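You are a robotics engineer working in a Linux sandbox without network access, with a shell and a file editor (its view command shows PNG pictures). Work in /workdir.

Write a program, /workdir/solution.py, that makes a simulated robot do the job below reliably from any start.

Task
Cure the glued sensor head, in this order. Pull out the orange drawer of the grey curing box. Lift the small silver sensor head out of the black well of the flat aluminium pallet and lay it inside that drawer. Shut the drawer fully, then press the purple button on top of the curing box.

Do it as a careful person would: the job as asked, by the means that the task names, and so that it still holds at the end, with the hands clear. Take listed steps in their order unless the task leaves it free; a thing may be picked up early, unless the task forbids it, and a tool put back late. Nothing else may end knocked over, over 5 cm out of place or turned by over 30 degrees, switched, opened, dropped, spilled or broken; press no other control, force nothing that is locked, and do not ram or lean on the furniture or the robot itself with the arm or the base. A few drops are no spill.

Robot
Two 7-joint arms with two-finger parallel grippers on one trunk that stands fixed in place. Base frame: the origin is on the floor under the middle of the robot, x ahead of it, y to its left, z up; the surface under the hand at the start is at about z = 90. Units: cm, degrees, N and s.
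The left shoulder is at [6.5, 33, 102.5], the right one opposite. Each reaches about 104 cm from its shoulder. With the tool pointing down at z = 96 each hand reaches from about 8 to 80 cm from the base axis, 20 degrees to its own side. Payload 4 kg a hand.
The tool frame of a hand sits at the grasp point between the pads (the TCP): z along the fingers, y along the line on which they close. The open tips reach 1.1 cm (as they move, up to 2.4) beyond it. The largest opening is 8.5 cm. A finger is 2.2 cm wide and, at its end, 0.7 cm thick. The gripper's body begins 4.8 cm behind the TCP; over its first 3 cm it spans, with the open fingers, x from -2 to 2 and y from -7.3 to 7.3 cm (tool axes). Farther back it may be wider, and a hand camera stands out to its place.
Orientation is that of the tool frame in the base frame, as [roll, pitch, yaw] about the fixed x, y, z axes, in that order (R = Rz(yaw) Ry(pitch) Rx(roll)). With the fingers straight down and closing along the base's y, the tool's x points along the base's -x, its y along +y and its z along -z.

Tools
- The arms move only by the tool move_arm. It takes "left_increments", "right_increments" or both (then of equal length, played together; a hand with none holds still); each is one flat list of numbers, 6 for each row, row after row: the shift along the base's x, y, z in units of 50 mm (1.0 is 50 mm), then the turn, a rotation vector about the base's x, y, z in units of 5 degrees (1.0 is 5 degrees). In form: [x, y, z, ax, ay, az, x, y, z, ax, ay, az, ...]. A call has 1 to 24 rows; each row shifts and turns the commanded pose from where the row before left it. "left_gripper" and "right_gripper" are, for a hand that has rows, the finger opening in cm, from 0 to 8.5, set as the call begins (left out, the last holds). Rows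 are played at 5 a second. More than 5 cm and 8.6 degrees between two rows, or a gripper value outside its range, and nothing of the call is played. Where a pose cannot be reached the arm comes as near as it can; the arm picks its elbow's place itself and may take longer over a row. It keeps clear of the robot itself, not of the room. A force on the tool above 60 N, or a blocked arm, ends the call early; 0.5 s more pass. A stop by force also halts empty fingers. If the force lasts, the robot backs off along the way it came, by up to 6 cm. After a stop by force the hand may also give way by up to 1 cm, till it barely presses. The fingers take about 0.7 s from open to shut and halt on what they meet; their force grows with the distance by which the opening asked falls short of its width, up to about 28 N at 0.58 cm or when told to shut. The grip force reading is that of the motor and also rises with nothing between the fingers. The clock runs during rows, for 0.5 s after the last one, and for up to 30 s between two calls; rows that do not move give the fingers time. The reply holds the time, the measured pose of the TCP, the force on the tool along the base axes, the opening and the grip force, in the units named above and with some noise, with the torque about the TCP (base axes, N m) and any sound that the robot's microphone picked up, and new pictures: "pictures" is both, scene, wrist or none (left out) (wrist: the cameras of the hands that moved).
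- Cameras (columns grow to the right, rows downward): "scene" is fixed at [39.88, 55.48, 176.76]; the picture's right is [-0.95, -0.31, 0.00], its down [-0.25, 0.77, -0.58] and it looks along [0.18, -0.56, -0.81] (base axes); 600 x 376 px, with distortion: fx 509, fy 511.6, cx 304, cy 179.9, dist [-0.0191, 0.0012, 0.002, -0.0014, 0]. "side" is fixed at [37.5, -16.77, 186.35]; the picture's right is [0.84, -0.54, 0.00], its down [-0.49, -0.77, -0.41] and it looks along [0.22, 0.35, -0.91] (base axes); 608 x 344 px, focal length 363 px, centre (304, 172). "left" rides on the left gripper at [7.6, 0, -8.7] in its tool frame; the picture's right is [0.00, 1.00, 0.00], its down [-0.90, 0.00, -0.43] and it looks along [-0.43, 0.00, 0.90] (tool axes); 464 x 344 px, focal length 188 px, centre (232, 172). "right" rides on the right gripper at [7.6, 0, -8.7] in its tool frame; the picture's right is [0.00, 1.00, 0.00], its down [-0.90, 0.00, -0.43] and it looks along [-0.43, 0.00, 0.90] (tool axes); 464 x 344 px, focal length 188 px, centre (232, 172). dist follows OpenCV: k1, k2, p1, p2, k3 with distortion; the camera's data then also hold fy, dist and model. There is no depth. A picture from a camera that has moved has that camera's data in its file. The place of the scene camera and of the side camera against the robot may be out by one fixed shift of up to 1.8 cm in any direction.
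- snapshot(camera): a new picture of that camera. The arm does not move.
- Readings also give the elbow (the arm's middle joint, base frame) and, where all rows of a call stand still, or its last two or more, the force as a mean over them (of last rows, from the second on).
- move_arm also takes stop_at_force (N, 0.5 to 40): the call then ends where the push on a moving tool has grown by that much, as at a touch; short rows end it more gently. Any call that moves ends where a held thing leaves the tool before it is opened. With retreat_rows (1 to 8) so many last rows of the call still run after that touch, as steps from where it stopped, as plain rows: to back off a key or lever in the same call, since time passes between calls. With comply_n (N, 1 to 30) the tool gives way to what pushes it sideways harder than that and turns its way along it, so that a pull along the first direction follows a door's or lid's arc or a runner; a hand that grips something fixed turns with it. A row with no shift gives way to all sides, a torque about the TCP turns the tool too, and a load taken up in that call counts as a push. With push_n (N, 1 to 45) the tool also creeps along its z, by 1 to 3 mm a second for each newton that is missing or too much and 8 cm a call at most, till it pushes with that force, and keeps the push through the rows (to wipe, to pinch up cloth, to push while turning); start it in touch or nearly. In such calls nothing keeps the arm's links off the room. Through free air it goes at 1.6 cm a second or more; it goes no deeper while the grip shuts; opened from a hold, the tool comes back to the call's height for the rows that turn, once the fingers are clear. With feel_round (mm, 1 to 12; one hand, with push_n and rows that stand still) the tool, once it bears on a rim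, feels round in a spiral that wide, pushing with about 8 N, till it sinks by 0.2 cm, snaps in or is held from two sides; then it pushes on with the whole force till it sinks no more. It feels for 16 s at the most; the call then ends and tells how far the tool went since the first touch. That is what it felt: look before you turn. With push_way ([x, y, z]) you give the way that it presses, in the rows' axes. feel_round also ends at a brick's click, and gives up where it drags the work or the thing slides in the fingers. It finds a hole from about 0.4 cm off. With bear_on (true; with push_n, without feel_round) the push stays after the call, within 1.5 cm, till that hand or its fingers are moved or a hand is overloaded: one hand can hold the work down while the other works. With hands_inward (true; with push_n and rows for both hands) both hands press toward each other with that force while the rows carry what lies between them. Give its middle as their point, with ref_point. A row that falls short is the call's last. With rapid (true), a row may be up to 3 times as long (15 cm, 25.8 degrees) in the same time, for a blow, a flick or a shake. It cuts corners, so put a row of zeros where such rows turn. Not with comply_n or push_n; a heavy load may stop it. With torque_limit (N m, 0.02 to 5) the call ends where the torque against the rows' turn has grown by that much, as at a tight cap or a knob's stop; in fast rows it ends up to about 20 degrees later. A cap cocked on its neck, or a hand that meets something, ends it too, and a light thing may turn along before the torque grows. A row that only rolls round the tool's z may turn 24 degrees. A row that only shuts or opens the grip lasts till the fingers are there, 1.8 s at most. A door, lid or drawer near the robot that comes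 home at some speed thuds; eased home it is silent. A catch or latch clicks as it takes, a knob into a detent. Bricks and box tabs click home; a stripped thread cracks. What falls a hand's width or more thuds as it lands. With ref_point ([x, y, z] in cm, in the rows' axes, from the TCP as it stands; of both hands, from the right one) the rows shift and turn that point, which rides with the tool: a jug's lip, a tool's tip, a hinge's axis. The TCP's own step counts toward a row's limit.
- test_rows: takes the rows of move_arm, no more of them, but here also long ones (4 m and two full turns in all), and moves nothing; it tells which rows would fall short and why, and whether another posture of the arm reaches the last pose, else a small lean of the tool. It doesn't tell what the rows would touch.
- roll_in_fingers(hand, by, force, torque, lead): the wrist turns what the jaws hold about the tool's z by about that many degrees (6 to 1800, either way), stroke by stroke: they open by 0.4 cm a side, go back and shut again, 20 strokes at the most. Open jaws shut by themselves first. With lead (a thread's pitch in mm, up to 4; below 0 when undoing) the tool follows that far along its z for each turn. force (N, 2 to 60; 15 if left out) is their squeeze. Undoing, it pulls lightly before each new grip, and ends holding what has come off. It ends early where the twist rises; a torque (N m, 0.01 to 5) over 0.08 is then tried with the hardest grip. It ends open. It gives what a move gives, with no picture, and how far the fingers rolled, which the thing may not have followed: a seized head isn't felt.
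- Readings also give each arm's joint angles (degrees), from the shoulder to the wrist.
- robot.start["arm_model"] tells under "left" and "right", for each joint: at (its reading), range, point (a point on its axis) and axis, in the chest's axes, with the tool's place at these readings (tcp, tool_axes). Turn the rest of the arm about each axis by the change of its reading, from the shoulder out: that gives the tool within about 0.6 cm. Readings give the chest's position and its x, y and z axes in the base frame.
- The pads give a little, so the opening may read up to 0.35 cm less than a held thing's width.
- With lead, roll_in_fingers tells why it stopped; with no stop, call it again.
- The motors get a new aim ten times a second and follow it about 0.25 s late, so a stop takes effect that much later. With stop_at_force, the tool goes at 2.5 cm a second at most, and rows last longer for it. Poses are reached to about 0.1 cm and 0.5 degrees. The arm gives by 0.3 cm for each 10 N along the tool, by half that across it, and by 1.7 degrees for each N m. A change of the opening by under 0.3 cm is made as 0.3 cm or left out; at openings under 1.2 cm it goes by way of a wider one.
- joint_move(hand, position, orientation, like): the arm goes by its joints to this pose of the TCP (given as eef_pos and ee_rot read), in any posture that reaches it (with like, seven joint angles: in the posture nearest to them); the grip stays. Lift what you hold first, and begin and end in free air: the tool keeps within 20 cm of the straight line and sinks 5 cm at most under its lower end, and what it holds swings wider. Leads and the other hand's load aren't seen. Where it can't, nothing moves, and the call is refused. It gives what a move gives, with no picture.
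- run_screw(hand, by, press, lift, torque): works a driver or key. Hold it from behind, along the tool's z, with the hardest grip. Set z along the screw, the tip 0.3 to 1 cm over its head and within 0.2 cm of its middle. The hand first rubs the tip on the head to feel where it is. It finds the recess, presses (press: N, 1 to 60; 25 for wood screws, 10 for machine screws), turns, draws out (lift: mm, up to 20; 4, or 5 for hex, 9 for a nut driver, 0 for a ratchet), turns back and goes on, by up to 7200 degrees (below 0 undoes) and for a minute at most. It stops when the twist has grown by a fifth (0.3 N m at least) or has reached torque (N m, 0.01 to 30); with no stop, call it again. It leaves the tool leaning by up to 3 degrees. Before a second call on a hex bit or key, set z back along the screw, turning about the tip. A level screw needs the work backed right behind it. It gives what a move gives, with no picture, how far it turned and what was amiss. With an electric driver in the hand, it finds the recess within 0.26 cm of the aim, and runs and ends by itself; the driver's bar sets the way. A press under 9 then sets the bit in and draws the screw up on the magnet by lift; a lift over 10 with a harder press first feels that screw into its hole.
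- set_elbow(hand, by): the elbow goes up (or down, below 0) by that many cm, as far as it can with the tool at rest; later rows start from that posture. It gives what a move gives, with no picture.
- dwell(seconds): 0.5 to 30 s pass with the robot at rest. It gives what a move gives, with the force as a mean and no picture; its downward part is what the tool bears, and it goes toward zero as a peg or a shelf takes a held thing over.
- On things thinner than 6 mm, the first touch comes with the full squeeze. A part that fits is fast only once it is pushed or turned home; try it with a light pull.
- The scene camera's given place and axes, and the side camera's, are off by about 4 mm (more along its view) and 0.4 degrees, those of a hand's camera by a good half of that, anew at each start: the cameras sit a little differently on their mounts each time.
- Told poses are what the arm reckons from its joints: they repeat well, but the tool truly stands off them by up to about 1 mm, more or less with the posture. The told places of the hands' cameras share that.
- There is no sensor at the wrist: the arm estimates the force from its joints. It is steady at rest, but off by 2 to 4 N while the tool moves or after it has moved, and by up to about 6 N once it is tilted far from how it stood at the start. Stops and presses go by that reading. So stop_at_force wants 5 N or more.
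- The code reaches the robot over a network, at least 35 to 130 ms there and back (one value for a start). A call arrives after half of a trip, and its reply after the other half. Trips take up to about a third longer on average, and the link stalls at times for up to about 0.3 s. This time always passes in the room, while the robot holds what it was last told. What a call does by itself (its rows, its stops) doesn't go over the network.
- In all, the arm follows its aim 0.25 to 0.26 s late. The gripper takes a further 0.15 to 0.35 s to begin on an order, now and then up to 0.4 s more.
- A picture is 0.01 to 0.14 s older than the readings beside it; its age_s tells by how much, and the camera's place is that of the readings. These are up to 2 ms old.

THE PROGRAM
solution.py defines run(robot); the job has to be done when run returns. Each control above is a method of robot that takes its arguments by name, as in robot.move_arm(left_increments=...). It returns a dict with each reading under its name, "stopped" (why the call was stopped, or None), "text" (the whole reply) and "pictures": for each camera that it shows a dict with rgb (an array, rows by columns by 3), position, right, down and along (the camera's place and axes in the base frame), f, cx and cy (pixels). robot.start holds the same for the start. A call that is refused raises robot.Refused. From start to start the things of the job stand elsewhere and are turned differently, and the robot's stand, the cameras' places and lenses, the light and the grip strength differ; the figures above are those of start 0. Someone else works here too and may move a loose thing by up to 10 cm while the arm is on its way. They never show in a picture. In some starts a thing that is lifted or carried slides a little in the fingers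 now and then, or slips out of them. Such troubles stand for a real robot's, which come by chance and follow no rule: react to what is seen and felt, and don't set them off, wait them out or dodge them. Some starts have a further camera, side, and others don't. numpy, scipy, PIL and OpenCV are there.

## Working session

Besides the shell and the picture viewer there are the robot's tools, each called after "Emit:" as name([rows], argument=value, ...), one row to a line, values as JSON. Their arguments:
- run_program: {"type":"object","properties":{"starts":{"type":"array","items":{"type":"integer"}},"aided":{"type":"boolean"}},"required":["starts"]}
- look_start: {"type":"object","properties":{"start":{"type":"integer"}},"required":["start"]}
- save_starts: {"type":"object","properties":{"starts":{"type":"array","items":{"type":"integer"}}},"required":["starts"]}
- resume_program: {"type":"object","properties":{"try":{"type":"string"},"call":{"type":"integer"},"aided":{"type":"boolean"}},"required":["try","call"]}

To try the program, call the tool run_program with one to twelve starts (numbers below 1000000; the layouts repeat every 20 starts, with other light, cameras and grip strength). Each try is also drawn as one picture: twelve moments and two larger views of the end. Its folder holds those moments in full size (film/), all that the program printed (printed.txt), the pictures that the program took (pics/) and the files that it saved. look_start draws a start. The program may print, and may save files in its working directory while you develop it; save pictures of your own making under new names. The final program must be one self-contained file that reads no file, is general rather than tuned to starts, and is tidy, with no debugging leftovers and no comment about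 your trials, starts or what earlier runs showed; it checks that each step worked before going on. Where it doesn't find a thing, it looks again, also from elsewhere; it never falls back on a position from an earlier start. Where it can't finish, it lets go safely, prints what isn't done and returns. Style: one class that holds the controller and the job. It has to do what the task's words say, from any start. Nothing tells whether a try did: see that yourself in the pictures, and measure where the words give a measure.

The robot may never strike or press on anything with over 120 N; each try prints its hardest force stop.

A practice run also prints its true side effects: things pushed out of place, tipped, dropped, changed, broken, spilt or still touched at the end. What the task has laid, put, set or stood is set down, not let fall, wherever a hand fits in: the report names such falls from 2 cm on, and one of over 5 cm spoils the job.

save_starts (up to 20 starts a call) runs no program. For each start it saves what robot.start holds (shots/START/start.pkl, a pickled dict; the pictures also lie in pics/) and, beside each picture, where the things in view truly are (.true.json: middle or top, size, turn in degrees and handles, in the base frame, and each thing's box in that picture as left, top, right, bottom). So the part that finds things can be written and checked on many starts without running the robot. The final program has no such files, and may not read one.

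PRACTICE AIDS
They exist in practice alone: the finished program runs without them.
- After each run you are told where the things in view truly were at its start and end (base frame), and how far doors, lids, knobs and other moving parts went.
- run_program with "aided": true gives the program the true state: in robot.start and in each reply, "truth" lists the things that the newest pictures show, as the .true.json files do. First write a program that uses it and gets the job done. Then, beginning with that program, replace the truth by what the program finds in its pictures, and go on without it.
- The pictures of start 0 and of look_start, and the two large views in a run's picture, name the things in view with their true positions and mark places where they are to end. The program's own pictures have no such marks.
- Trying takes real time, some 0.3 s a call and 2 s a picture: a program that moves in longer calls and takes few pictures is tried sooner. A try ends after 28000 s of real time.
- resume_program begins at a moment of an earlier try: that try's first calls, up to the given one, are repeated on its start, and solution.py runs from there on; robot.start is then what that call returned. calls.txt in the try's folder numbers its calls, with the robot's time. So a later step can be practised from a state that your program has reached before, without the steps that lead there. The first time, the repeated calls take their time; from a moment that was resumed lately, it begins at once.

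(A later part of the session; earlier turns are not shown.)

Emit:
run_program(starts=[100,101,102,103,104,105,106,107,108,109])

```text
start 100: the program ran to its end; ended at 131 s after 77 calls; force stops 0; side effects: none; picture: runs/016_start100/film.png
truly, at the start (base frame, cm): curing drawer middle [71.0, 23.5, 92.7], slid to 0.0 (shut 0.0, open 11.5); sensor head middle [55.4, -2.0, 92.1], turned -90.0 degrees; purple start button middle [72.0, 19.0, 101.5], slid to -0.0 (shut 0.0, open 0.3); conveyor pallet middle [55.4, -2.0, 91.2], turned -90.0 degrees; red emergency stop button middle [54.8, 44.5, 96.5], slid to 0.0 (shut 0.0, open 0.6)
truly, at the end (base frame, cm): curing drawer middle [71.0, 23.5, 92.7], slid to 0.0 (shut 0.0, open 11.5); sensor head middle [72.6, 23.4, 92.6], turned -94.0 degrees; purple start button middle [72.0, 19.0, 101.5], slid to -0.0 (shut 0.0, open 0.3); cure time dial middle [72.0, 28.0, 101.9], turned to 0.0 degrees (shut 0.0, open 110.0); red emergency stop button middle [54.8, 44.5, 96.5], slid to 0.0 (shut 0.0, open 0.6); main switch middle [60.7, 43.5, 95.4], turned to 90.0 degrees (shut 0.0, open 90.0); conveyor switch middle [60.7, 49.5, 95.4], turned to 0.0 degrees (shut 0.0, open 70.0); conveyor pallet middle [55.4, -2.0, 91.2], turned -90.0 degrees; blue reset button middle [55.3, 52.5, 95.0], slid to -0.0 (shut 0.0, open 0.3); transfer switch middle [60.7, 55.5, 95.4], turned to 0.0 degrees (shut 0.0, open 70.0); lid middle [83.4, 39.0, 94.5], turned -91.0 degrees; sample jar middle [83.4, 39.0, 92.4], turned -91.0 degrees; top right drawer middle [42.8, 13.2, 74.8], slid to 0.0 (shut 0.0, open 36.0); bench scale tare button middle [71.4, -8.5, 91.9], slid to -0.0 (shut 0.0, open 0.2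); glue dose dial middle [60.7, 61.5, 95.4], turned to 55.0 degrees (shut 0.0, open 110.0); white gauge button middle [55.3, 62.5, 95.0], slid to -0.0 (shut 0.0, open 0.3)
truly, parts that move: curing drawer slides from 0 (shut) to 115 (open) mm: 0 at the start, 0 to 115 on the way, 0 at the end; purple start button slides from 0 (shut) to 3 (open) mm: -0 at the start, -0 to 3 on the way, -0 at the end; red emergency stop button slides from 0 (shut) to 6 (open) mm: 0 at the start, 0 to 0 on the way, 0 at the end; cure time dial turns from 0 (shut) to 110 (open) degrees: 0 at the start, 0 to 0 on the way, 0 at the end; main switch turns from 0 (shut) to 90 (open) degrees: 90 at the start, 90 to 90 on the way, 90 at the end; conveyor switch turns from 0 (shut) to 70 (open) degrees: 0 at the start, 0 to 0 on the way, 0 at the end; blue reset button slides from 0 (shut) to 3 (open) mm: -0 at the start, -0 to -0 on the way, -0 at the end; transfer switch turns from 0 (shut) to 70 (open) degrees: 0 at the start, 0 to 0 on the way, 0 at the end
Done: the sensor head is in the shut drawer and the cure was started.

start 101: the program ran to its end; ended at 143 s after 77 calls; force stops 0; side effects: none; picture: runs/016_start101/film.png
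truly, at the start (base frame, cm): curing drawer middle [71.0, 28.5, 92.7], slid to 0.0 (shut 0.0, open 11.5); sensor head middle [43.7, 3.0, 92.1], turned -90.0 degrees; purple start button middle [72.0, 24.0, 101.5], slid to -0.0 (shut 0.0, open 0.3); conveyor pallet middle [43.7, 3.0, 91.2], turned -90.0 degrees
truly, at the end (base frame, cm): curing drawer middle [71.0, 28.5, 92.7], slid to 0.01 (shut 0.0, open 11.5); sensor head middle [72.8, 28.3, 92.6], turned -94.0 degrees; purple start button middle [72.0, 24.0, 101.5], slid to -0.0 (shut 0.0, open 0.3); cure time dial middle [72.0, 33.0, 101.9], turned to 0.0 degrees (shut 0.0, open 110.0); red emergency stop button middle [54.8, 49.5, 96.5], slid to 0.0 (shut 0.0, open 0.6); main switch middle [60.7, 48.5, 95.4], turned to 90.0 degrees (shut 0.0, open 90.0); lid middle [71.7, 44.0, 94.5], turned -91.0 degrees; sample jar middle [71.7, 44.0, 92.4], turned -91.0 degrees; conveyor switch middle [60.7, 54.5, 95.4], turned to 0.0 degrees (shut 0.0, open 70.0); blue reset button middle [55.3, 57.5, 95.0], slid to -0.0 (shut 0.0, open 0.3); conveyor pallet middle [43.7, 3.0, 91.2], turned -90.0 degrees; transfer switch middle [60.7, 60.5, 95.4], turned to 0.0 degrees (shut 0.0, open 70.0); top right drawer middle [42.7, 18.2, 74.8], slid to 0.0 (shut 0.0, open 36.0); bench scale tare button middle [71.4, -3.5, 91.9], slid to -0.0 (shut 0.0, open 0.2); bench scale middle [80.0, 2.0, 90.9], turned -90.0 degrees; blue air lever middle [81.0, 60.0, 97.8], turned to 90.0 degrees (shut 0.0, open 90.0)
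truly, parts that move: curing drawer slides from 0 (shut) to 115 (open) mm: 0 at the start, 0 to 115 on the way, 0.1 at the end; purple start button slides from 0 (shut) to 3 (open) mm: -0 at the start, -0 to 3 on the way, -0 at the end; cure time dial turns from 0 (shut) to 110 (open) degrees: 0 at the start, 0 to 0 on the way, 0 at the end; red emergency stop button slides from 0 (shut) to 6 (open) mm: 0 at the start, 0 to 0 on the way, 0 at the end; main switch turns from 0 (shut) to 90 (open) degrees: 90 at the start, 90 to 90 on the way, 90 at the end; blue reset button slides from 0 (shut) to 3 (open) mm: -0 at the start, -0 to -0 on the way, -0 at the end; transfer switch turns from 0 (shut) to 70 (open) degrees: 0 at the start, 0 to 0 on the way, 0 at the end; top right drawer slides from 0 (shut) to 360 (open) mm: 0 at the start, 0 to 0 on the way, 0 at the end
Done: the sensor head is in the shut drawer and the cure was started.

start 102: the program ran to its end; ended at 134 s after 77 calls; force stops 0; side effects: none; picture: runs/016_start102/film.png
truly, at the start (base frame, cm): curing drawer middle [66.0, 23.5, 92.7], slid to 0.0 (shut 0.0, open 11.5); sensor head middle [45.0, -5.5, 92.1], turned -90.0 degrees; purple start button middle [67.0, 19.0, 101.5], slid to -0.0 (shut 0.0, open 0.3); conveyor pallet middle [45.0, -5.5, 91.2], turned -90.0 degrees; red emergency stop button middle [49.8, 44.5, 96.5], slid to 0.0 (shut 0.0, open 0.6); bench scale tare button middle [66.4, -8.5, 91.9], slid to -0.0 (shut 0.0, open 0.2); main switch middle [55.7, 43.5, 95.4], turned to 90.0 degrees (shut 0.0, open 90.0); cure time dial middle [67.0, 28.0, 101.9], turned to 0.0 degrees (shut 0.0, open 110.0)
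truly, at the end (base frame, cm): curing drawer middle [66.0, 23.5, 92.7], slid to 0.0 (shut 0.0, open 11.5); sensor head middle [67.7, 23.5, 92.6], turned -84.0 degrees; purple start button middle [67.0, 19.0, 101.5], slid to -0.0 (shut 0.0, open 0.3); cure time dial middle [67.0, 28.0, 101.9], turned to 0.0 degrees (shut 0.0, open 110.0); red emergency stop button middle [49.8, 44.5, 96.5], slid to 0.0 (shut 0.0, open 0.6); main switch middle [55.7, 43.5, 95.4], turned to 90.0 degrees (shut 0.0, open 90.0); conveyor switch middle [55.7, 49.5, 95.4], turned to 0.0 degrees (shut 0.0, open 70.0); lid middle [73.0, 35.7, 94.5], turned -91.0 degrees; blue reset button middle [50.3, 52.5, 95.0], slid to -0.0 (shut 0.0, open 0.3); sample jar middle [73.0, 35.7, 92.4], turned -91.0 degrees; conveyor pallet middle [45.0, -5.5, 91.2], turned -90.0 degrees; transfer switch middle [55.7, 55.5, 95.4], turned to 0.0 degrees (shut 0.0, open 70.0); black camera button middle [50.3, 57.5, 95.0], slid to -0.0 (shut 0.0, open 0.3); bench scale tare button middle [66.4, -8.5, 91.9], slid to -0.0 (shut 0.0, open 0.2); glue dose dial middle [55.7, 61.5, 95.4], turned to 55.0 degrees (shut 0.0, open 110.0); white gauge button middle [50.3, 62.5, 95.0], slid to -0.0 (shut 0.0, open 0.3)
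truly, parts that move: curing drawer slides from 0 (shut) to 115 (open) mm: 0 at the start, 0 to 115 on the way, 0 at the end; purple start button slides from 0 (shut) to 3 (open) mm: -0 at the start, -0 to 3 on the way, -0 at the end; red emergency stop button slides from 0 (shut) to 6 (open) mm: 0 at the start, 0 to 0 on the way, 0 at the end; bench scale tare button slides from 0 (shut) to 2 (open) mm: -0 at the start, -0 to -0 on the way, -0 at the end; main switch turns from 0 (shut) to 90 (open) degrees: 90 at the start, 90 to 90 on the way, 90 at the end; cure time dial turns from 0 (shut) to 110 (open) degrees: 0 at the start, 0 to 0 on the way, 0 at the end; conveyor switch turns from 0 (shut) to 70 (open) degrees: 0 at the start, 0 to 0 on the way, 0 at the end; blue reset button slides from 0 (shut) to 3 (open) mm: -0 at the start, -0 to -0 on the way, -0 at the end
Done: the sensor head is in the shut drawer and the cure was started.

start 103: the program ran to its end; ended at 127 s after 77 calls; force stops 0; side effects: none; picture: runs/016_start103/film.png
truly, at the start (base frame, cm): curing drawer middle [71.0, 8.5, 92.7], slid to 0.0 (shut 0.0, open 11.5); sensor head middle [50.0, -12.9, 92.1], turned -90.0 degrees; purple start button middle [72.0, 4.0, 101.5], slid to -0.0 (shut 0.0, open 0.3); conveyor pallet middle [50.0, -12.9, 91.2], turned -90.0 degrees; red emergency stop button middle [54.8, 29.5, 96.5], slid to 0.0 (shut 0.0, open 0.6); main switch middle [60.7, 28.5, 95.4], turned to 90.0 degrees (shut 0.0, open 90.0); blue reset button middle [55.3, 37.5, 95.0], slid to -0.0 (shut 0.0, open 0.3); conveyor switch middle [60.7, 34.5, 95.4], turned to 0.0 degrees (shut 0.0, open 70.0); cure time dial middle [72.0, 13.0,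 101.9], turned to 0.0 degrees (shut 0.0, open 110.0)
truly, at the end (base frame, cm): curing drawer middle [71.0, 8.5, 92.7], slid to 0.0 (shut 0.0, open 11.5); sensor head middle [72.6, 8.5, 92.6], turned -94.0 degrees; purple start button middle [72.0, 4.0, 101.5], slid to -0.0 (shut 0.0, open 0.3); cure time dial middle [72.0, 13.0, 101.9], turned to 0.0 degrees (shut 0.0, open 110.0); red emergency stop button middle [54.8, 29.5, 96.5], slid to 0.0 (shut 0.0, open 0.6); main switch middle [60.7, 28.5, 95.4], turned to 90.0 degrees (shut 0.0, open 90.0); conveyor pallet middle [50.0, -12.9, 91.2], turned -90.0 degrees; conveyor switch middle [60.7, 34.5, 95.4], turned to 0.0 degrees (shut 0.0, open 70.0); blue reset button middle [55.3, 37.5, 95.0], slid to -0.0 (shut 0.0, open 0.3); lid middle [78.0, 28.1, 94.5], turned -91.0 degrees; transfer switch middle [60.7, 40.5, 95.4], turned to 0.0 degrees (shut 0.0, open 70.0); sample jar middle [78.0, 28.1, 92.4], turned -91.0 degrees; black camera button middle [55.3, 42.5, 95.0], slid to -0.0 (shut 0.0, open 0.3); top right drawer middle [42.7, -1.8, 74.8], slid to 0.0 (shut 0.0, open 36.0); bench scale tare button middle [71.4, -23.5, 91.9], slid to -0.0 (shut 0.0, open 0.2); glue dose dial middle [60.7, 46.5, 95.4], turned to 55.0 degrees (shut 0.0, open 110.0)
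truly, parts that move: curing drawer slides from 0 (shut) to 115 (open) mm: 0 at the start, 0 to 115 on the way, 0 at the end; purple start button slides from 0 (shut) to 3 (open) mm: -0 at the start, -0 to 3 on the way, -0 at the end; red emergency stop button slides from 0 (shut) to 6 (open) mm: 0 at the start, 0 to 0 on the way, 0 at the end; main switch turns from 0 (shut) to 90 (open) degrees: 90 at the start, 90 to 90 on the way, 90 at the end; blue reset button slides from 0 (shut) to 3 (open) mm: -0 at the start, -0 to -0 on the way, -0 at the end; conveyor switch turns from 0 (shut) to 70 (open) degrees: 0 at the start, 0 to 0 on the way, 0 at the end; cure time dial turns from 0 (shut) to 110 (open) degrees: 0 at the start, 0 to 0 on the way, 0 at the end; transfer switch turns from 0 (shut) to 70 (open) degrees: 0 at the start, 0 to 0 on the way, 0 at the end
Done: the sensor head is in the shut drawer and the cure was started.

start 104: the program ran to its end; ended at 165 s after 103 calls; force stops 0; side effects: none; picture: runs/016_start104/film.png
truly, at the start (base frame, cm): curing drawer middle [71.0, 8.5, 92.7], slid to 0.0 (shut 0.0, open 11.5); sensor head middle [44.4, -17.0, 92.1], turned -90.0 degrees; purple start button middle [72.0, 4.0, 101.5], slid to -0.0 (shut 0.0, open 0.3); conveyor pallet middle [44.4, -17.0, 91.2], turned -90.0 degrees; red emergency stop button middle [54.8, 29.5, 96.5], slid to 0.0 (shut 0.0, open 0.6); main switch middle [60.7, 28.5, 95.4], turned to 90.0 degrees (shut 0.0, open 90.0); blue reset button middle [55.3, 37.5, 95.0], slid to -0.0 (shut 0.0, open 0.3); cure time dial middle [72.0, 13.0, 101.9], turned to 0.0 degrees (shut 0.0, open 110.0); conveyor switch middle [60.7, 34.5, 95.4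], turned to 0.0 degrees (shut 0.0, open 70.0)
truly, at the end (base frame, cm): curing drawer middle [71.0, 8.5, 92.7], slid to 0.01 (shut 0.0, open 11.5); sensor head middle [72.7, 8.6, 92.6], turned -95.0 degrees; purple start button middle [72.0, 4.0, 101.5], slid to -0.0 (shut 0.0, open 0.3); cure time dial middle [72.0, 13.0, 101.9], turned to 0.0 degrees (shut 0.0, open 110.0); red emergency stop button middle [54.8, 29.5, 96.5], slid to 0.0 (shut 0.0, open 0.6); main switch middle [60.7, 28.5, 95.4], turned to 90.0 degrees (shut 0.0, open 90.0); lid middle [72.4, 24.0, 94.5], turned -91.0 degrees; conveyor switch middle [60.7, 34.5, 95.4], turned to 0.0 degrees (shut 0.0, open 70.0); sample jar middle [72.4, 24.0, 92.4], turned -91.0 degrees; blue reset button middle [55.3, 37.5, 95.0], slid to -0.0 (shut 0.0, open 0.3); conveyor pallet middle [44.4, -17.0, 91.2], turned -90.0 degrees; transfer switch middle [60.7, 40.5, 95.4], turned to 0.0 degrees (shut 0.0, open 70.0); top right drawer middle [42.7, -1.8, 74.8], slid to 0.0 (shut 0.0, open 36.0); bench scale tare button middle [71.4, -23.5, 91.9], slid to -0.0 (shut 0.0, open 0.2); bench scale middle [80.0, -18.0, 90.9], turned -90.0 degrees; blue air lever middle [81.0, 40.0, 97.8], turned to 90.0 degrees (shut 0.0, open 90.0)
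truly, parts that move: curing drawer slides from 0 (shut) to 115 (open) mm: 0 at the start, 0 to 115 on the way, 0.1 at the end; purple start button slides from 0 (shut) to 3 (open) mm: -0 at the start, -0 to 3 on the way, -0 at the end; red emergency stop button slides from 0 (shut) to 6 (open) mm: 0 at the start, 0 to 0 on the way, 0 at the end; main switch turns from 0 (shut) to 90 (open) degrees: 90 at the start, 90 to 90 on the way, 90 at the end; blue reset button slides from 0 (shut) to 3 (open) mm: -0 at the start, -0 to -0 on the way, -0 at the end; cure time dial turns from 0 (shut) to 110 (open) degrees: 0 at the start, 0 to 0 on the way, 0 at the end; conveyor switch turns from 0 (shut) to 70 (open) degrees: 0 at the start, 0 to 0 on the way, 0 at the end; transfer switch turns from 0 (shut) to 70 (open) degrees: 0 at the start, 0 to 0 on the way, 0 at the end
Done: the sensor head is in the shut drawer and the cure was started.

start 105: the program ran to its end; ended at 131 s after 77 calls; force stops 0; side effects: none; picture: runs/016_start105/film.png
truly, at the start (base frame, cm): curing drawer middle [71.0, 8.5, 92.7], slid to 0.0 (shut 0.0, open 11.5); sensor head middle [52.6, -17.0, 92.1], turned -90.0 degrees; purple start button middle [72.0, 4.0, 101.5], slid to -0.0 (shut 0.0, open 0.3); red emergency stop button middle [54.8, 29.5, 96.5], slid to 0.0 (shut 0.0, open 0.6); conveyor pallet middle [52.6, -17.0, 91.2], turned -90.0 degrees; main switch middle [60.7, 28.5, 95.4], turned to 90.0 degrees (shut 0.0, open 90.0); blue reset button middle [55.3, 37.5, 95.0], slid to -0.0 (shut 0.0, open 0.3); conveyor switch middle [60.7, 34.5, 95.4], turned to 0.0 degrees (shut 0.0, open 70.0); cure time dial middle [72.0, 13.0, 101.9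], turned to 0.0 degrees (shut 0.0, open 110.0)
truly, at the end (base frame, cm): curing drawer middle [71.0, 8.5, 92.7], slid to 0.0 (shut 0.0, open 11.5); sensor head middle [72.5, 8.5, 92.6], turned -93.0 degrees; purple start button middle [72.0, 4.0, 101.5], slid to -0.0 (shut 0.0, open 0.3); cure time dial middle [72.0, 13.0, 101.9], turned to 0.0 degrees (shut 0.0, open 110.0); red emergency stop button middle [54.8, 29.5, 96.5], slid to 0.0 (shut 0.0, open 0.6); main switch middle [60.7, 28.5, 95.4], turned to 90.0 degrees (shut 0.0, open 90.0); conveyor switch middle [60.7, 34.5, 95.4], turned to 0.0 degrees (shut 0.0, open 70.0); conveyor pallet middle [52.6, -17.0, 91.2], turned -90.0 degrees; blue reset button middle [55.3, 37.5, 95.0], slid to -0.0 (shut 0.0, open 0.3); lid middle [80.6, 24.0, 94.5], turned -91.0 degrees; transfer switch middle [60.7, 40.5, 95.4], turned to 0.0 degrees (shut 0.0, open 70.0); sample jar middle [80.6, 24.0, 92.4], turned -91.0 degrees; top right drawer middle [42.7, -1.8, 74.8], slid to 0.0 (shut 0.0, open 36.0); bench scale tare button middle [71.4, -23.5, 91.9], slid to -0.0 (shut 0.0, open 0.2); bench scale middle [80.0, -18.0, 90.9], turned -90.0 degrees; blue air lever middle [81.0, 40.0, 97.8], turned to 90.0 degrees (shut 0.0, open 90.0)
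truly, parts that move: curing drawer slides from 0 (shut) to 115 (open) mm: 0 at the start, 0 to 115 on the way, 0 at the end; purple start button slides from 0 (shut) to 3 (open) mm: -0 at the start, -0 to 3 on the way, -0 at the end; red emergency stop button slides from 0 (shut) to 6 (open) mm: 0 at the start, 0 to 0 on the way, 0 at the end; main switch turns from 0 (shut) to 90 (open) degrees: 90 at the start, 90 to 90 on the way, 90 at the end; blue reset button slides from 0 (shut) to 3 (open) mm: -0 at the start, -0 to -0 on the way, -0 at the end; conveyor switch turns from 0 (shut) to 70 (open) degrees: 0 at the start, 0 to 0 on the way, 0 at the end; cure time dial turns from 0 (shut) to 110 (open) degrees: 0 at the start, 0 to 0 on the way, 0 at the end; transfer switch turns from 0 (shut) to 70 (open) degrees: 0 at the start, 0 to 0 on the way, 0 at the end
Done: the sensor head is in the shut drawer and the cure was started.

start 106: the program ran to its end; ended at 129 s after 77 calls; force stops 0; side effects: none; picture: runs/016_start106/film.png
truly, at the start (base frame, cm): curing drawer middle [66.0, 13.5, 92.7], slid to 0.0 (shut 0.0, open 11.5); sensor head middle [39.2, -12.0, 92.1], turned -90.0 degrees; purple start button middle [67.0, 9.0, 101.5], slid to -0.0 (shut 0.0, open 0.3); conveyor pallet middle [39.2, -12.0, 91.2], turned -90.0 degrees; red emergency stop button middle [49.8, 34.5, 96.5], slid to 0.0 (shut 0.0, open 0.6); cure time dial middle [67.0, 18.0, 101.9], turned to 0.0 degrees (shut 0.0, open 110.0); main switch middle [55.7, 33.5, 95.4], turned to 90.0 degrees (shut 0.0, open 90.0); blue reset button middle [50.3, 42.5, 95.0], slid to -0.0 (shut 0.0, open 0.3); conveyor switch middle [55.7, 39.5, 95.4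], turned to 0.0 degrees (shut 0.0, open 70.0)
truly, at the end (base frame, cm): curing drawer middle [66.0, 13.5, 92.7], slid to 0.0 (shut 0.0, open 11.5); sensor head middle [67.7, 13.5, 92.6], turned -95.0 degrees; purple start button middle [67.0, 9.0, 101.5], slid to -0.0 (shut 0.0, open 0.3); cure time dial middle [67.0, 18.0, 101.9], turned to 0.0 degrees (shut 0.0, open 110.0); red emergency stop button middle [49.8, 34.5, 96.5], slid to 0.0 (shut 0.0, open 0.6); main switch middle [55.7, 33.5, 95.4], turned to 90.0 degrees (shut 0.0, open 90.0); lid middle [67.2, 29.0, 94.5], turned -91.0 degrees; sample jar middle [67.2, 29.0, 92.4], turned -91.0 degrees; conveyor switch middle [55.7, 39.5, 95.4], turned to 0.0 degrees (shut 0.0, open 70.0); blue reset button middle [50.3, 42.5, 95.0], slid to -0.0 (shut 0.0, open 0.3); conveyor pallet middle [39.2, -12.0, 91.2], turned -90.0 degrees; transfer switch middle [55.7, 45.5, 95.4], turned to 0.0 degrees (shut 0.0, open 70.0); black camera button middle [50.3, 47.5, 95.0], slid to -0.0 (shut 0.0, open 0.3); top right drawer middle [37.7, 3.2, 74.8], slid to 0.0 (shut 0.0, open 36.0); bench scale tare button middle [66.4, -18.5, 91.9], slid to -0.0 (shut 0.0, open 0.2); glue dose dial middle [55.7, 51.5, 95.4], turned to 55.0 degrees (shut 0.0, open 110.0)
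truly, parts that move: curing drawer slides from 0 (shut) to 115 (open) mm: 0 at the start, 0 to 115 on the way, 0 at the end; purple start button slides from 0 (shut) to 3 (open) mm: -0 at the start, -0 to 3 on the way, -0 at the end; red emergency stop button slides from 0 (shut) to 6 (open) mm: 0 at the start, 0 to 0 on the way, 0 at the end; cure time dial turns from 0 (shut) to 110 (open) degrees: 0 at the start, 0 to 0 on the way, 0 at the end; main switch turns from 0 (shut) to 90 (open) degrees: 90 at the start, 90 to 90 on the way, 90 at the end; blue reset button slides from 0 (shut) to 3 (open) mm: -0 at the start, -0 to -0 on the way, -0 at the end; conveyor switch turns from 0 (shut) to 70 (open) degrees: 0 at the start, 0 to 0 on the way, 0 at the end; transfer switch turns from 0 (shut) to 70 (open) degrees: 0 at the start, 0 to 0 on the way, 0 at the end
Done: the sensor head is in the shut drawer and the cure was started.

start 107: the program ran to its end; ended at 183 s after 121 calls; force stops 0; side effects: none; picture: runs/016_start107/film.png
truly, at the start (base frame, cm): curing drawer middle [66.0, 23.5, 92.7], slid to 0.0 (shut 0.0, open 11.5); sensor head middle [54.2, -2.0, 92.1], turned -90.0 degrees; purple start button middle [67.0, 19.0, 101.5], slid to -0.0 (shut 0.0, open 0.3); conveyor pallet middle [54.2, -2.0, 91.2], turned -90.0 degrees; red emergency stop button middle [49.8, 44.5, 96.5], slid to 0.0 (shut 0.0, open 0.6); bench scale tare button middle [66.4, -8.5, 91.9], slid to -0.0 (shut 0.0, open 0.2); main switch middle [55.7, 43.5, 95.4], turned to 90.0 degrees (shut 0.0, open 90.0)
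truly, at the end (base frame, cm): curing drawer middle [66.0, 23.5, 92.7], slid to 0.0 (shut 0.0, open 11.5); sensor head middle [67.7, 23.5, 92.6], turned -164.0 degrees; purple start button middle [67.0, 19.0, 101.5], slid to -0.0 (shut 0.0, open 0.3); cure time dial middle [67.0, 28.0, 101.9], turned to 0.0 degrees (shut 0.0, open 110.0); red emergency stop button middle [49.8, 44.5, 96.5], slid to 0.0 (shut 0.0, open 0.6); main switch middle [55.7, 43.5, 95.4], turned to 90.0 degrees (shut 0.0, open 90.0); conveyor switch middle [55.7, 49.5, 95.4], turned to 0.0 degrees (shut 0.0, open 70.0); conveyor pallet middle [54.2, -2.0, 91.2], turned -90.0 degrees; blue reset button middle [50.3, 52.5, 95.0], slid to -0.0 (shut 0.0, open 0.3); transfer switch middle [55.7, 55.5, 95.4], turned to 0.0 degrees (shut 0.0, open 70.0); top right drawer middle [37.8, 13.2, 74.8], slid to 0.0 (shut 0.0, open 36.0); lid middle [82.2, 39.0, 94.5], turned -91.0 degrees; bench scale tare button middle [66.4, -8.5, 91.9], slid to -0.0 (shut 0.0, open 0.2); sample jar middle [82.2, 39.0, 92.4], turned -91.0 degrees; bench scale middle [75.0, -3.0, 90.9], turned -90.0 degrees; blue air lever middle [76.0, 55.0, 97.8], turned to 90.0 degrees (shut 0.0, open 90.0)
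truly, parts that move: curing drawer slides from 0 (shut) to 115 (open) mm: 0 at the start, 0 to 115 on the way, 0 at the end; purple start button slides from 0 (shut) to 3 (open) mm: -0 at the start, -0 to 3 on the way, -0 at the end; red emergency stop button slides from 0 (shut) to 6 (open) mm: 0 at the start, 0 to 0 on the way, 0 at the end; bench scale tare button slides from 0 (shut) to 2 (open) mm: -0 at the start, -0 to -0 on the way, -0 at the end; main switch turns from 0 (shut) to 90 (open) degrees: 90 at the start, 90 to 90 on the way, 90 at the end; cure time dial turns from 0 (shut) to 110 (open) degrees: 0 at the start, 0 to 0 on the way, 0 at the end; conveyor switch turns from 0 (shut) to 70 (open) degrees: 0 at the start, 0 to 0 on the way, 0 at the end; blue reset button slides from 0 (shut) to 3 (open) mm: -0 at the start, -0 to -0 on the way, -0 at the end
Done: the sensor head is in the shut drawer and the cure was started.

start 108: the program ran to its end; ended at 134 s after 77 calls; force stops 0; side effects: none; picture: runs/016_start108/film.png
truly, at the start (base frame, cm): curing drawer middle [71.0, 18.5, 92.7], slid to 0.0 (shut 0.0, open 11.5); sensor head middle [56.1, -7.0, 92.1], turned -90.0 degrees; purple start button middle [72.0, 14.0, 101.5], slid to -0.0 (shut 0.0, open 0.3); conveyor pallet middle [56.1, -7.0, 91.2], turned -90.0 degrees; red emergency stop button middle [54.8, 39.5, 96.5], slid to 0.0 (shut 0.0, open 0.6)
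truly, at the end (base frame, cm): curing drawer middle [71.0, 18.5, 92.7], slid to -0.0 (shut 0.0, open 11.5); sensor head middle [72.7, 18.5, 92.6], turned -93.0 degrees; purple start button middle [72.0, 14.0, 101.5], slid to -0.0 (shut 0.0, open 0.3); cure time dial middle [72.0, 23.0, 101.9], turned to 0.0 degrees (shut 0.0, open 110.0); red emergency stop button middle [54.8, 39.5, 96.5], slid to 0.0 (shut 0.0, open 0.6); main switch middle [60.7, 38.5, 95.4], turned to 90.0 degrees (shut 0.0, open 90.0); conveyor switch middle [60.7, 44.5, 95.4], turned to 0.0 degrees (shut 0.0, open 70.0); conveyor pallet middle [56.1, -7.0, 91.2], turned -90.0 degrees; blue reset button middle [55.3, 47.5, 95.0], slid to -0.0 (shut 0.0, open 0.3); transfer switch middle [60.7, 50.5, 95.4], turned to 0.0 degrees (shut 0.0, open 70.0); black camera button middle [55.3, 52.5, 95.0], slid to -0.0 (shut 0.0, open 0.3); lid middle [84.1, 34.0, 94.5], turned -91.0 degrees; sample jar middle [84.1, 34.0, 92.4], turned -91.0 degrees; bench scale tare button middle [71.4, -13.5, 91.9], slid to -0.0 (shut 0.0, open 0.2); glue dose dial middle [60.7, 56.5, 95.4], turned to 55.0 degrees (shut 0.0, open 110.0); white gauge button middle [55.3, 57.5, 95.0], slid to -0.0 (shut 0.0, open 0.3)
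truly, parts that move: curing drawer slides from 0 (shut) to 115 (open) mm: 0 at the start, 0 to 115 on the way, -0 at the end; purple start button slides from 0 (shut) to 3 (open) mm: -0 at the start, -0 to 3 on the way, -0 at the end; red emergency stop button slides from 0 (shut) to 6 (open) mm: 0 at the start, 0 to 0 on the way, 0 at the end; cure time dial turns from 0 (shut) to 110 (open) degrees: 0 at the start, 0 to 0 on the way, 0 at the end; main switch turns from 0 (shut) to 90 (open) degrees: 90 at the start, 90 to 90 on the way, 90 at the end; conveyor switch turns from 0 (shut) to 70 (open) degrees: 0 at the start, 0 to 0 on the way, 0 at the end; blue reset button slides from 0 (shut) to 3 (open) mm: -0 at the start, -0 to -0 on the way, -0 at the end; transfer switch turns from 0 (shut) to 70 (open) degrees: 0 at the start, 0 to 0 on the way, 0 at the end
Done: the sensor head is in the shut drawer and the cure was started.

start 109: the program ran to its end; ended at 131 s after 77 calls; force stops 0; side effects: none; picture: runs/016_start109/film.png
truly, at the start (base frame, cm): curing drawer middle [66.0, 13.5, 92.7], slid to 0.0 (shut 0.0, open 11.5); sensor head middle [51.1, -12.0, 92.1], turned -90.0 degrees; purple start button middle [67.0, 9.0, 101.5], slid to -0.0 (shut 0.0, open 0.3); red emergency stop button middle [49.8, 34.5, 96.5], slid to 0.0 (shut 0.0, open 0.6); conveyor pallet middle [51.1, -12.0, 91.2], turned -90.0 degrees; main switch middle [55.7, 33.5, 95.4], turned to 90.0 degrees (shut 0.0, open 90.0); blue reset button middle [50.3, 42.5, 95.0], slid to -0.0 (shut 0.0, open 0.3); conveyor switch middle [55.7, 39.5, 95.4], turned to 0.0 degrees (shut 0.0, open 70.0); cure time dial middle [67.0, 18.0, 101.9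], turned to 0.0 degrees (shut 0.0, open 110.0); black camera button middle [50.3, 47.5, 95.0], slid to -0.0 (shut 0.0, open 0.3)
truly, at the end (base frame, cm): curing drawer middle [66.0, 13.5, 92.7], slid to 0.0 (shut 0.0, open 11.5); sensor head middle [67.6, 13.4, 92.6], turned -92.0 degrees; purple start button middle [67.0, 9.0, 101.5], slid to -0.0 (shut 0.0, open 0.3); cure time dial middle [67.0, 18.0, 101.9], turned to 0.0 degrees (shut 0.0, open 110.0); red emergency stop button middle [49.8, 34.5, 96.5], slid to 0.0 (shut 0.0, open 0.6); main switch middle [55.7, 33.5, 95.4], turned to 90.0 degrees (shut 0.0, open 90.0); conveyor switch middle [55.7, 39.5, 95.4], turned to 0.0 degrees (shut 0.0, open 70.0); conveyor pallet middle [51.1, -12.0, 91.2], turned -90.0 degrees; blue reset button middle [50.3, 42.5, 95.0], slid to -0.0 (shut 0.0, open 0.3); transfer switch middle [55.7, 45.5, 95.4], turned to 0.0 degrees (shut 0.0, open 70.0); lid middle [79.1, 29.0, 94.5], turned -91.0 degrees; top right drawer middle [37.7, 3.2, 74.8], slid to 0.0 (shut 0.0, open 36.0); sample jar middle [79.1, 29.0, 92.4], turned -91.0 degrees; bench scale tare button middle [66.4, -18.5, 91.9], slid to -0.0 (shut 0.0, open 0.2); bench scale middle [75.0, -13.0, 90.9], turned -90.0 degrees; blue air lever middle [76.0, 45.0, 97.8], turned to 90.0 degrees (shut 0.0, open 90.0)
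truly, parts that move: curing drawer slides from 0 (shut) to 115 (open) mm: 0 at the start, 0 to 115 on the way, 0 at the end; purple start button slides from 0 (shut) to 3 (open) mm: -0 at the start, -0 to 3 on the way, -0 at the end; red emergency stop button slides from 0 (shut) to 6 (open) mm: 0 at the start, 0 to 0 on the way, 0 at the end; main switch turns from 0 (shut) to 90 (open) degrees: 90 at the start, 90 to 90 on the way, 90 at the end; blue reset button slides from 0 (shut) to 3 (open) mm: -0 at the start, -0 to -0 on the way, -0 at the end; conveyor switch turns from 0 (shut) to 70 (open) degrees: 0 at the start, 0 to 0 on the way, 0 at the end; cure time dial turns from 0 (shut) to 110 (open) degrees: 0 at the start, 0 to 0 on the way, 0 at the end; black camera button slides from 0 (shut) to 3 (open) mm: -0 at the start, -0 to -0 on the way, -0 at the end
Done: the sensor head is in the shut drawer and the cure was started.
```

```bash
cd /workdir; ls runs/016_start107 runs/016_start107/pics | tr '\n' ' '; echo; sed -n 30,34p runs/016_start107/calls.txt | cut -c1-260; for s in 104 107; do echo == $s; ls runs/016_start$s/pics | grep png | tr '\n' ' '; done
```

```text
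runs/016_start107: calls.txt film film.png pics printed.txt solution.py  runs/016_start107/pics: 000_left.json 000_left.png 000_right.json 000_right.png 000_scene.json 000_scene.png 000_side.json 000_side.png 007_left.json 007_left.png 009_left.json 009_left.png 012_left.json 012_left.png 028_left.json 028_left.png 029_left.json 029_left.png 030_scene.json 030_scene.png 031_side.json 031_side.png 033_left.json 033_left.png 035_left.json 035_left.png 037_left.json 037_left.png 041_left.json 041_left.png 043_left.json 043_left.png 057_left.json 057_left.png 060_left.json 060_left.png 062_left.json 062_left.png 064_left.json 064_left.png 067_left.json 067_left.png 073_left.json 073_left.png 078_left.json 078_left.png 080_left.json 080_left.png 082_left.json 082_left.png 085_left.json 085_left.png 087_left.json 087_left.png 093_left.json 093_left.png 095_left.json 095_left.png 113_left.json 113_left.png 116_left.json 116_left.png 118_left.json 118_left.png 135_left.json 135_left.png 145_left.json 145_left.png 
30 46.4 s snapshot
31 50.1 s move_arm
32 51.3 s move_arm
33 51.4 s snapshot
34 52.4 s move_arm
== 104
000_left.png 000_right.png 000_scene.png 000_side.png 006_left.png 009_left.png 011_left.png 027_left.png 028_left.png 029_scene.png 030_side.png 032_left.png 034_left.png 037_left.png 040_left.png 043_left.png 056_left.png 059_left.png 061_left.png 063_left.png 066_left.png 072_left.png 074_left.png 093_left.png 096_left.png 098_left.png 116_left.png 126_left.png == 107
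000_left.png 000_right.png 000_scene.png 000_side.png 007_left.png 009_left.png 012_left.png 028_left.png 029_left.png 030_scene.png 031_side.png 033_left.png 035_left.png 037_left.png 041_left.png 043_left.png 057_left.png 060_left.png 062_left.png 064_left.png 067_left.png 073_left.png 078_left.png 080_left.png 082_left.png 085_left.png 087_left.png 093_left.png 095_left.png 113_left.png 116_left.png 118_left.png 135_left.png 145_left.png 
```

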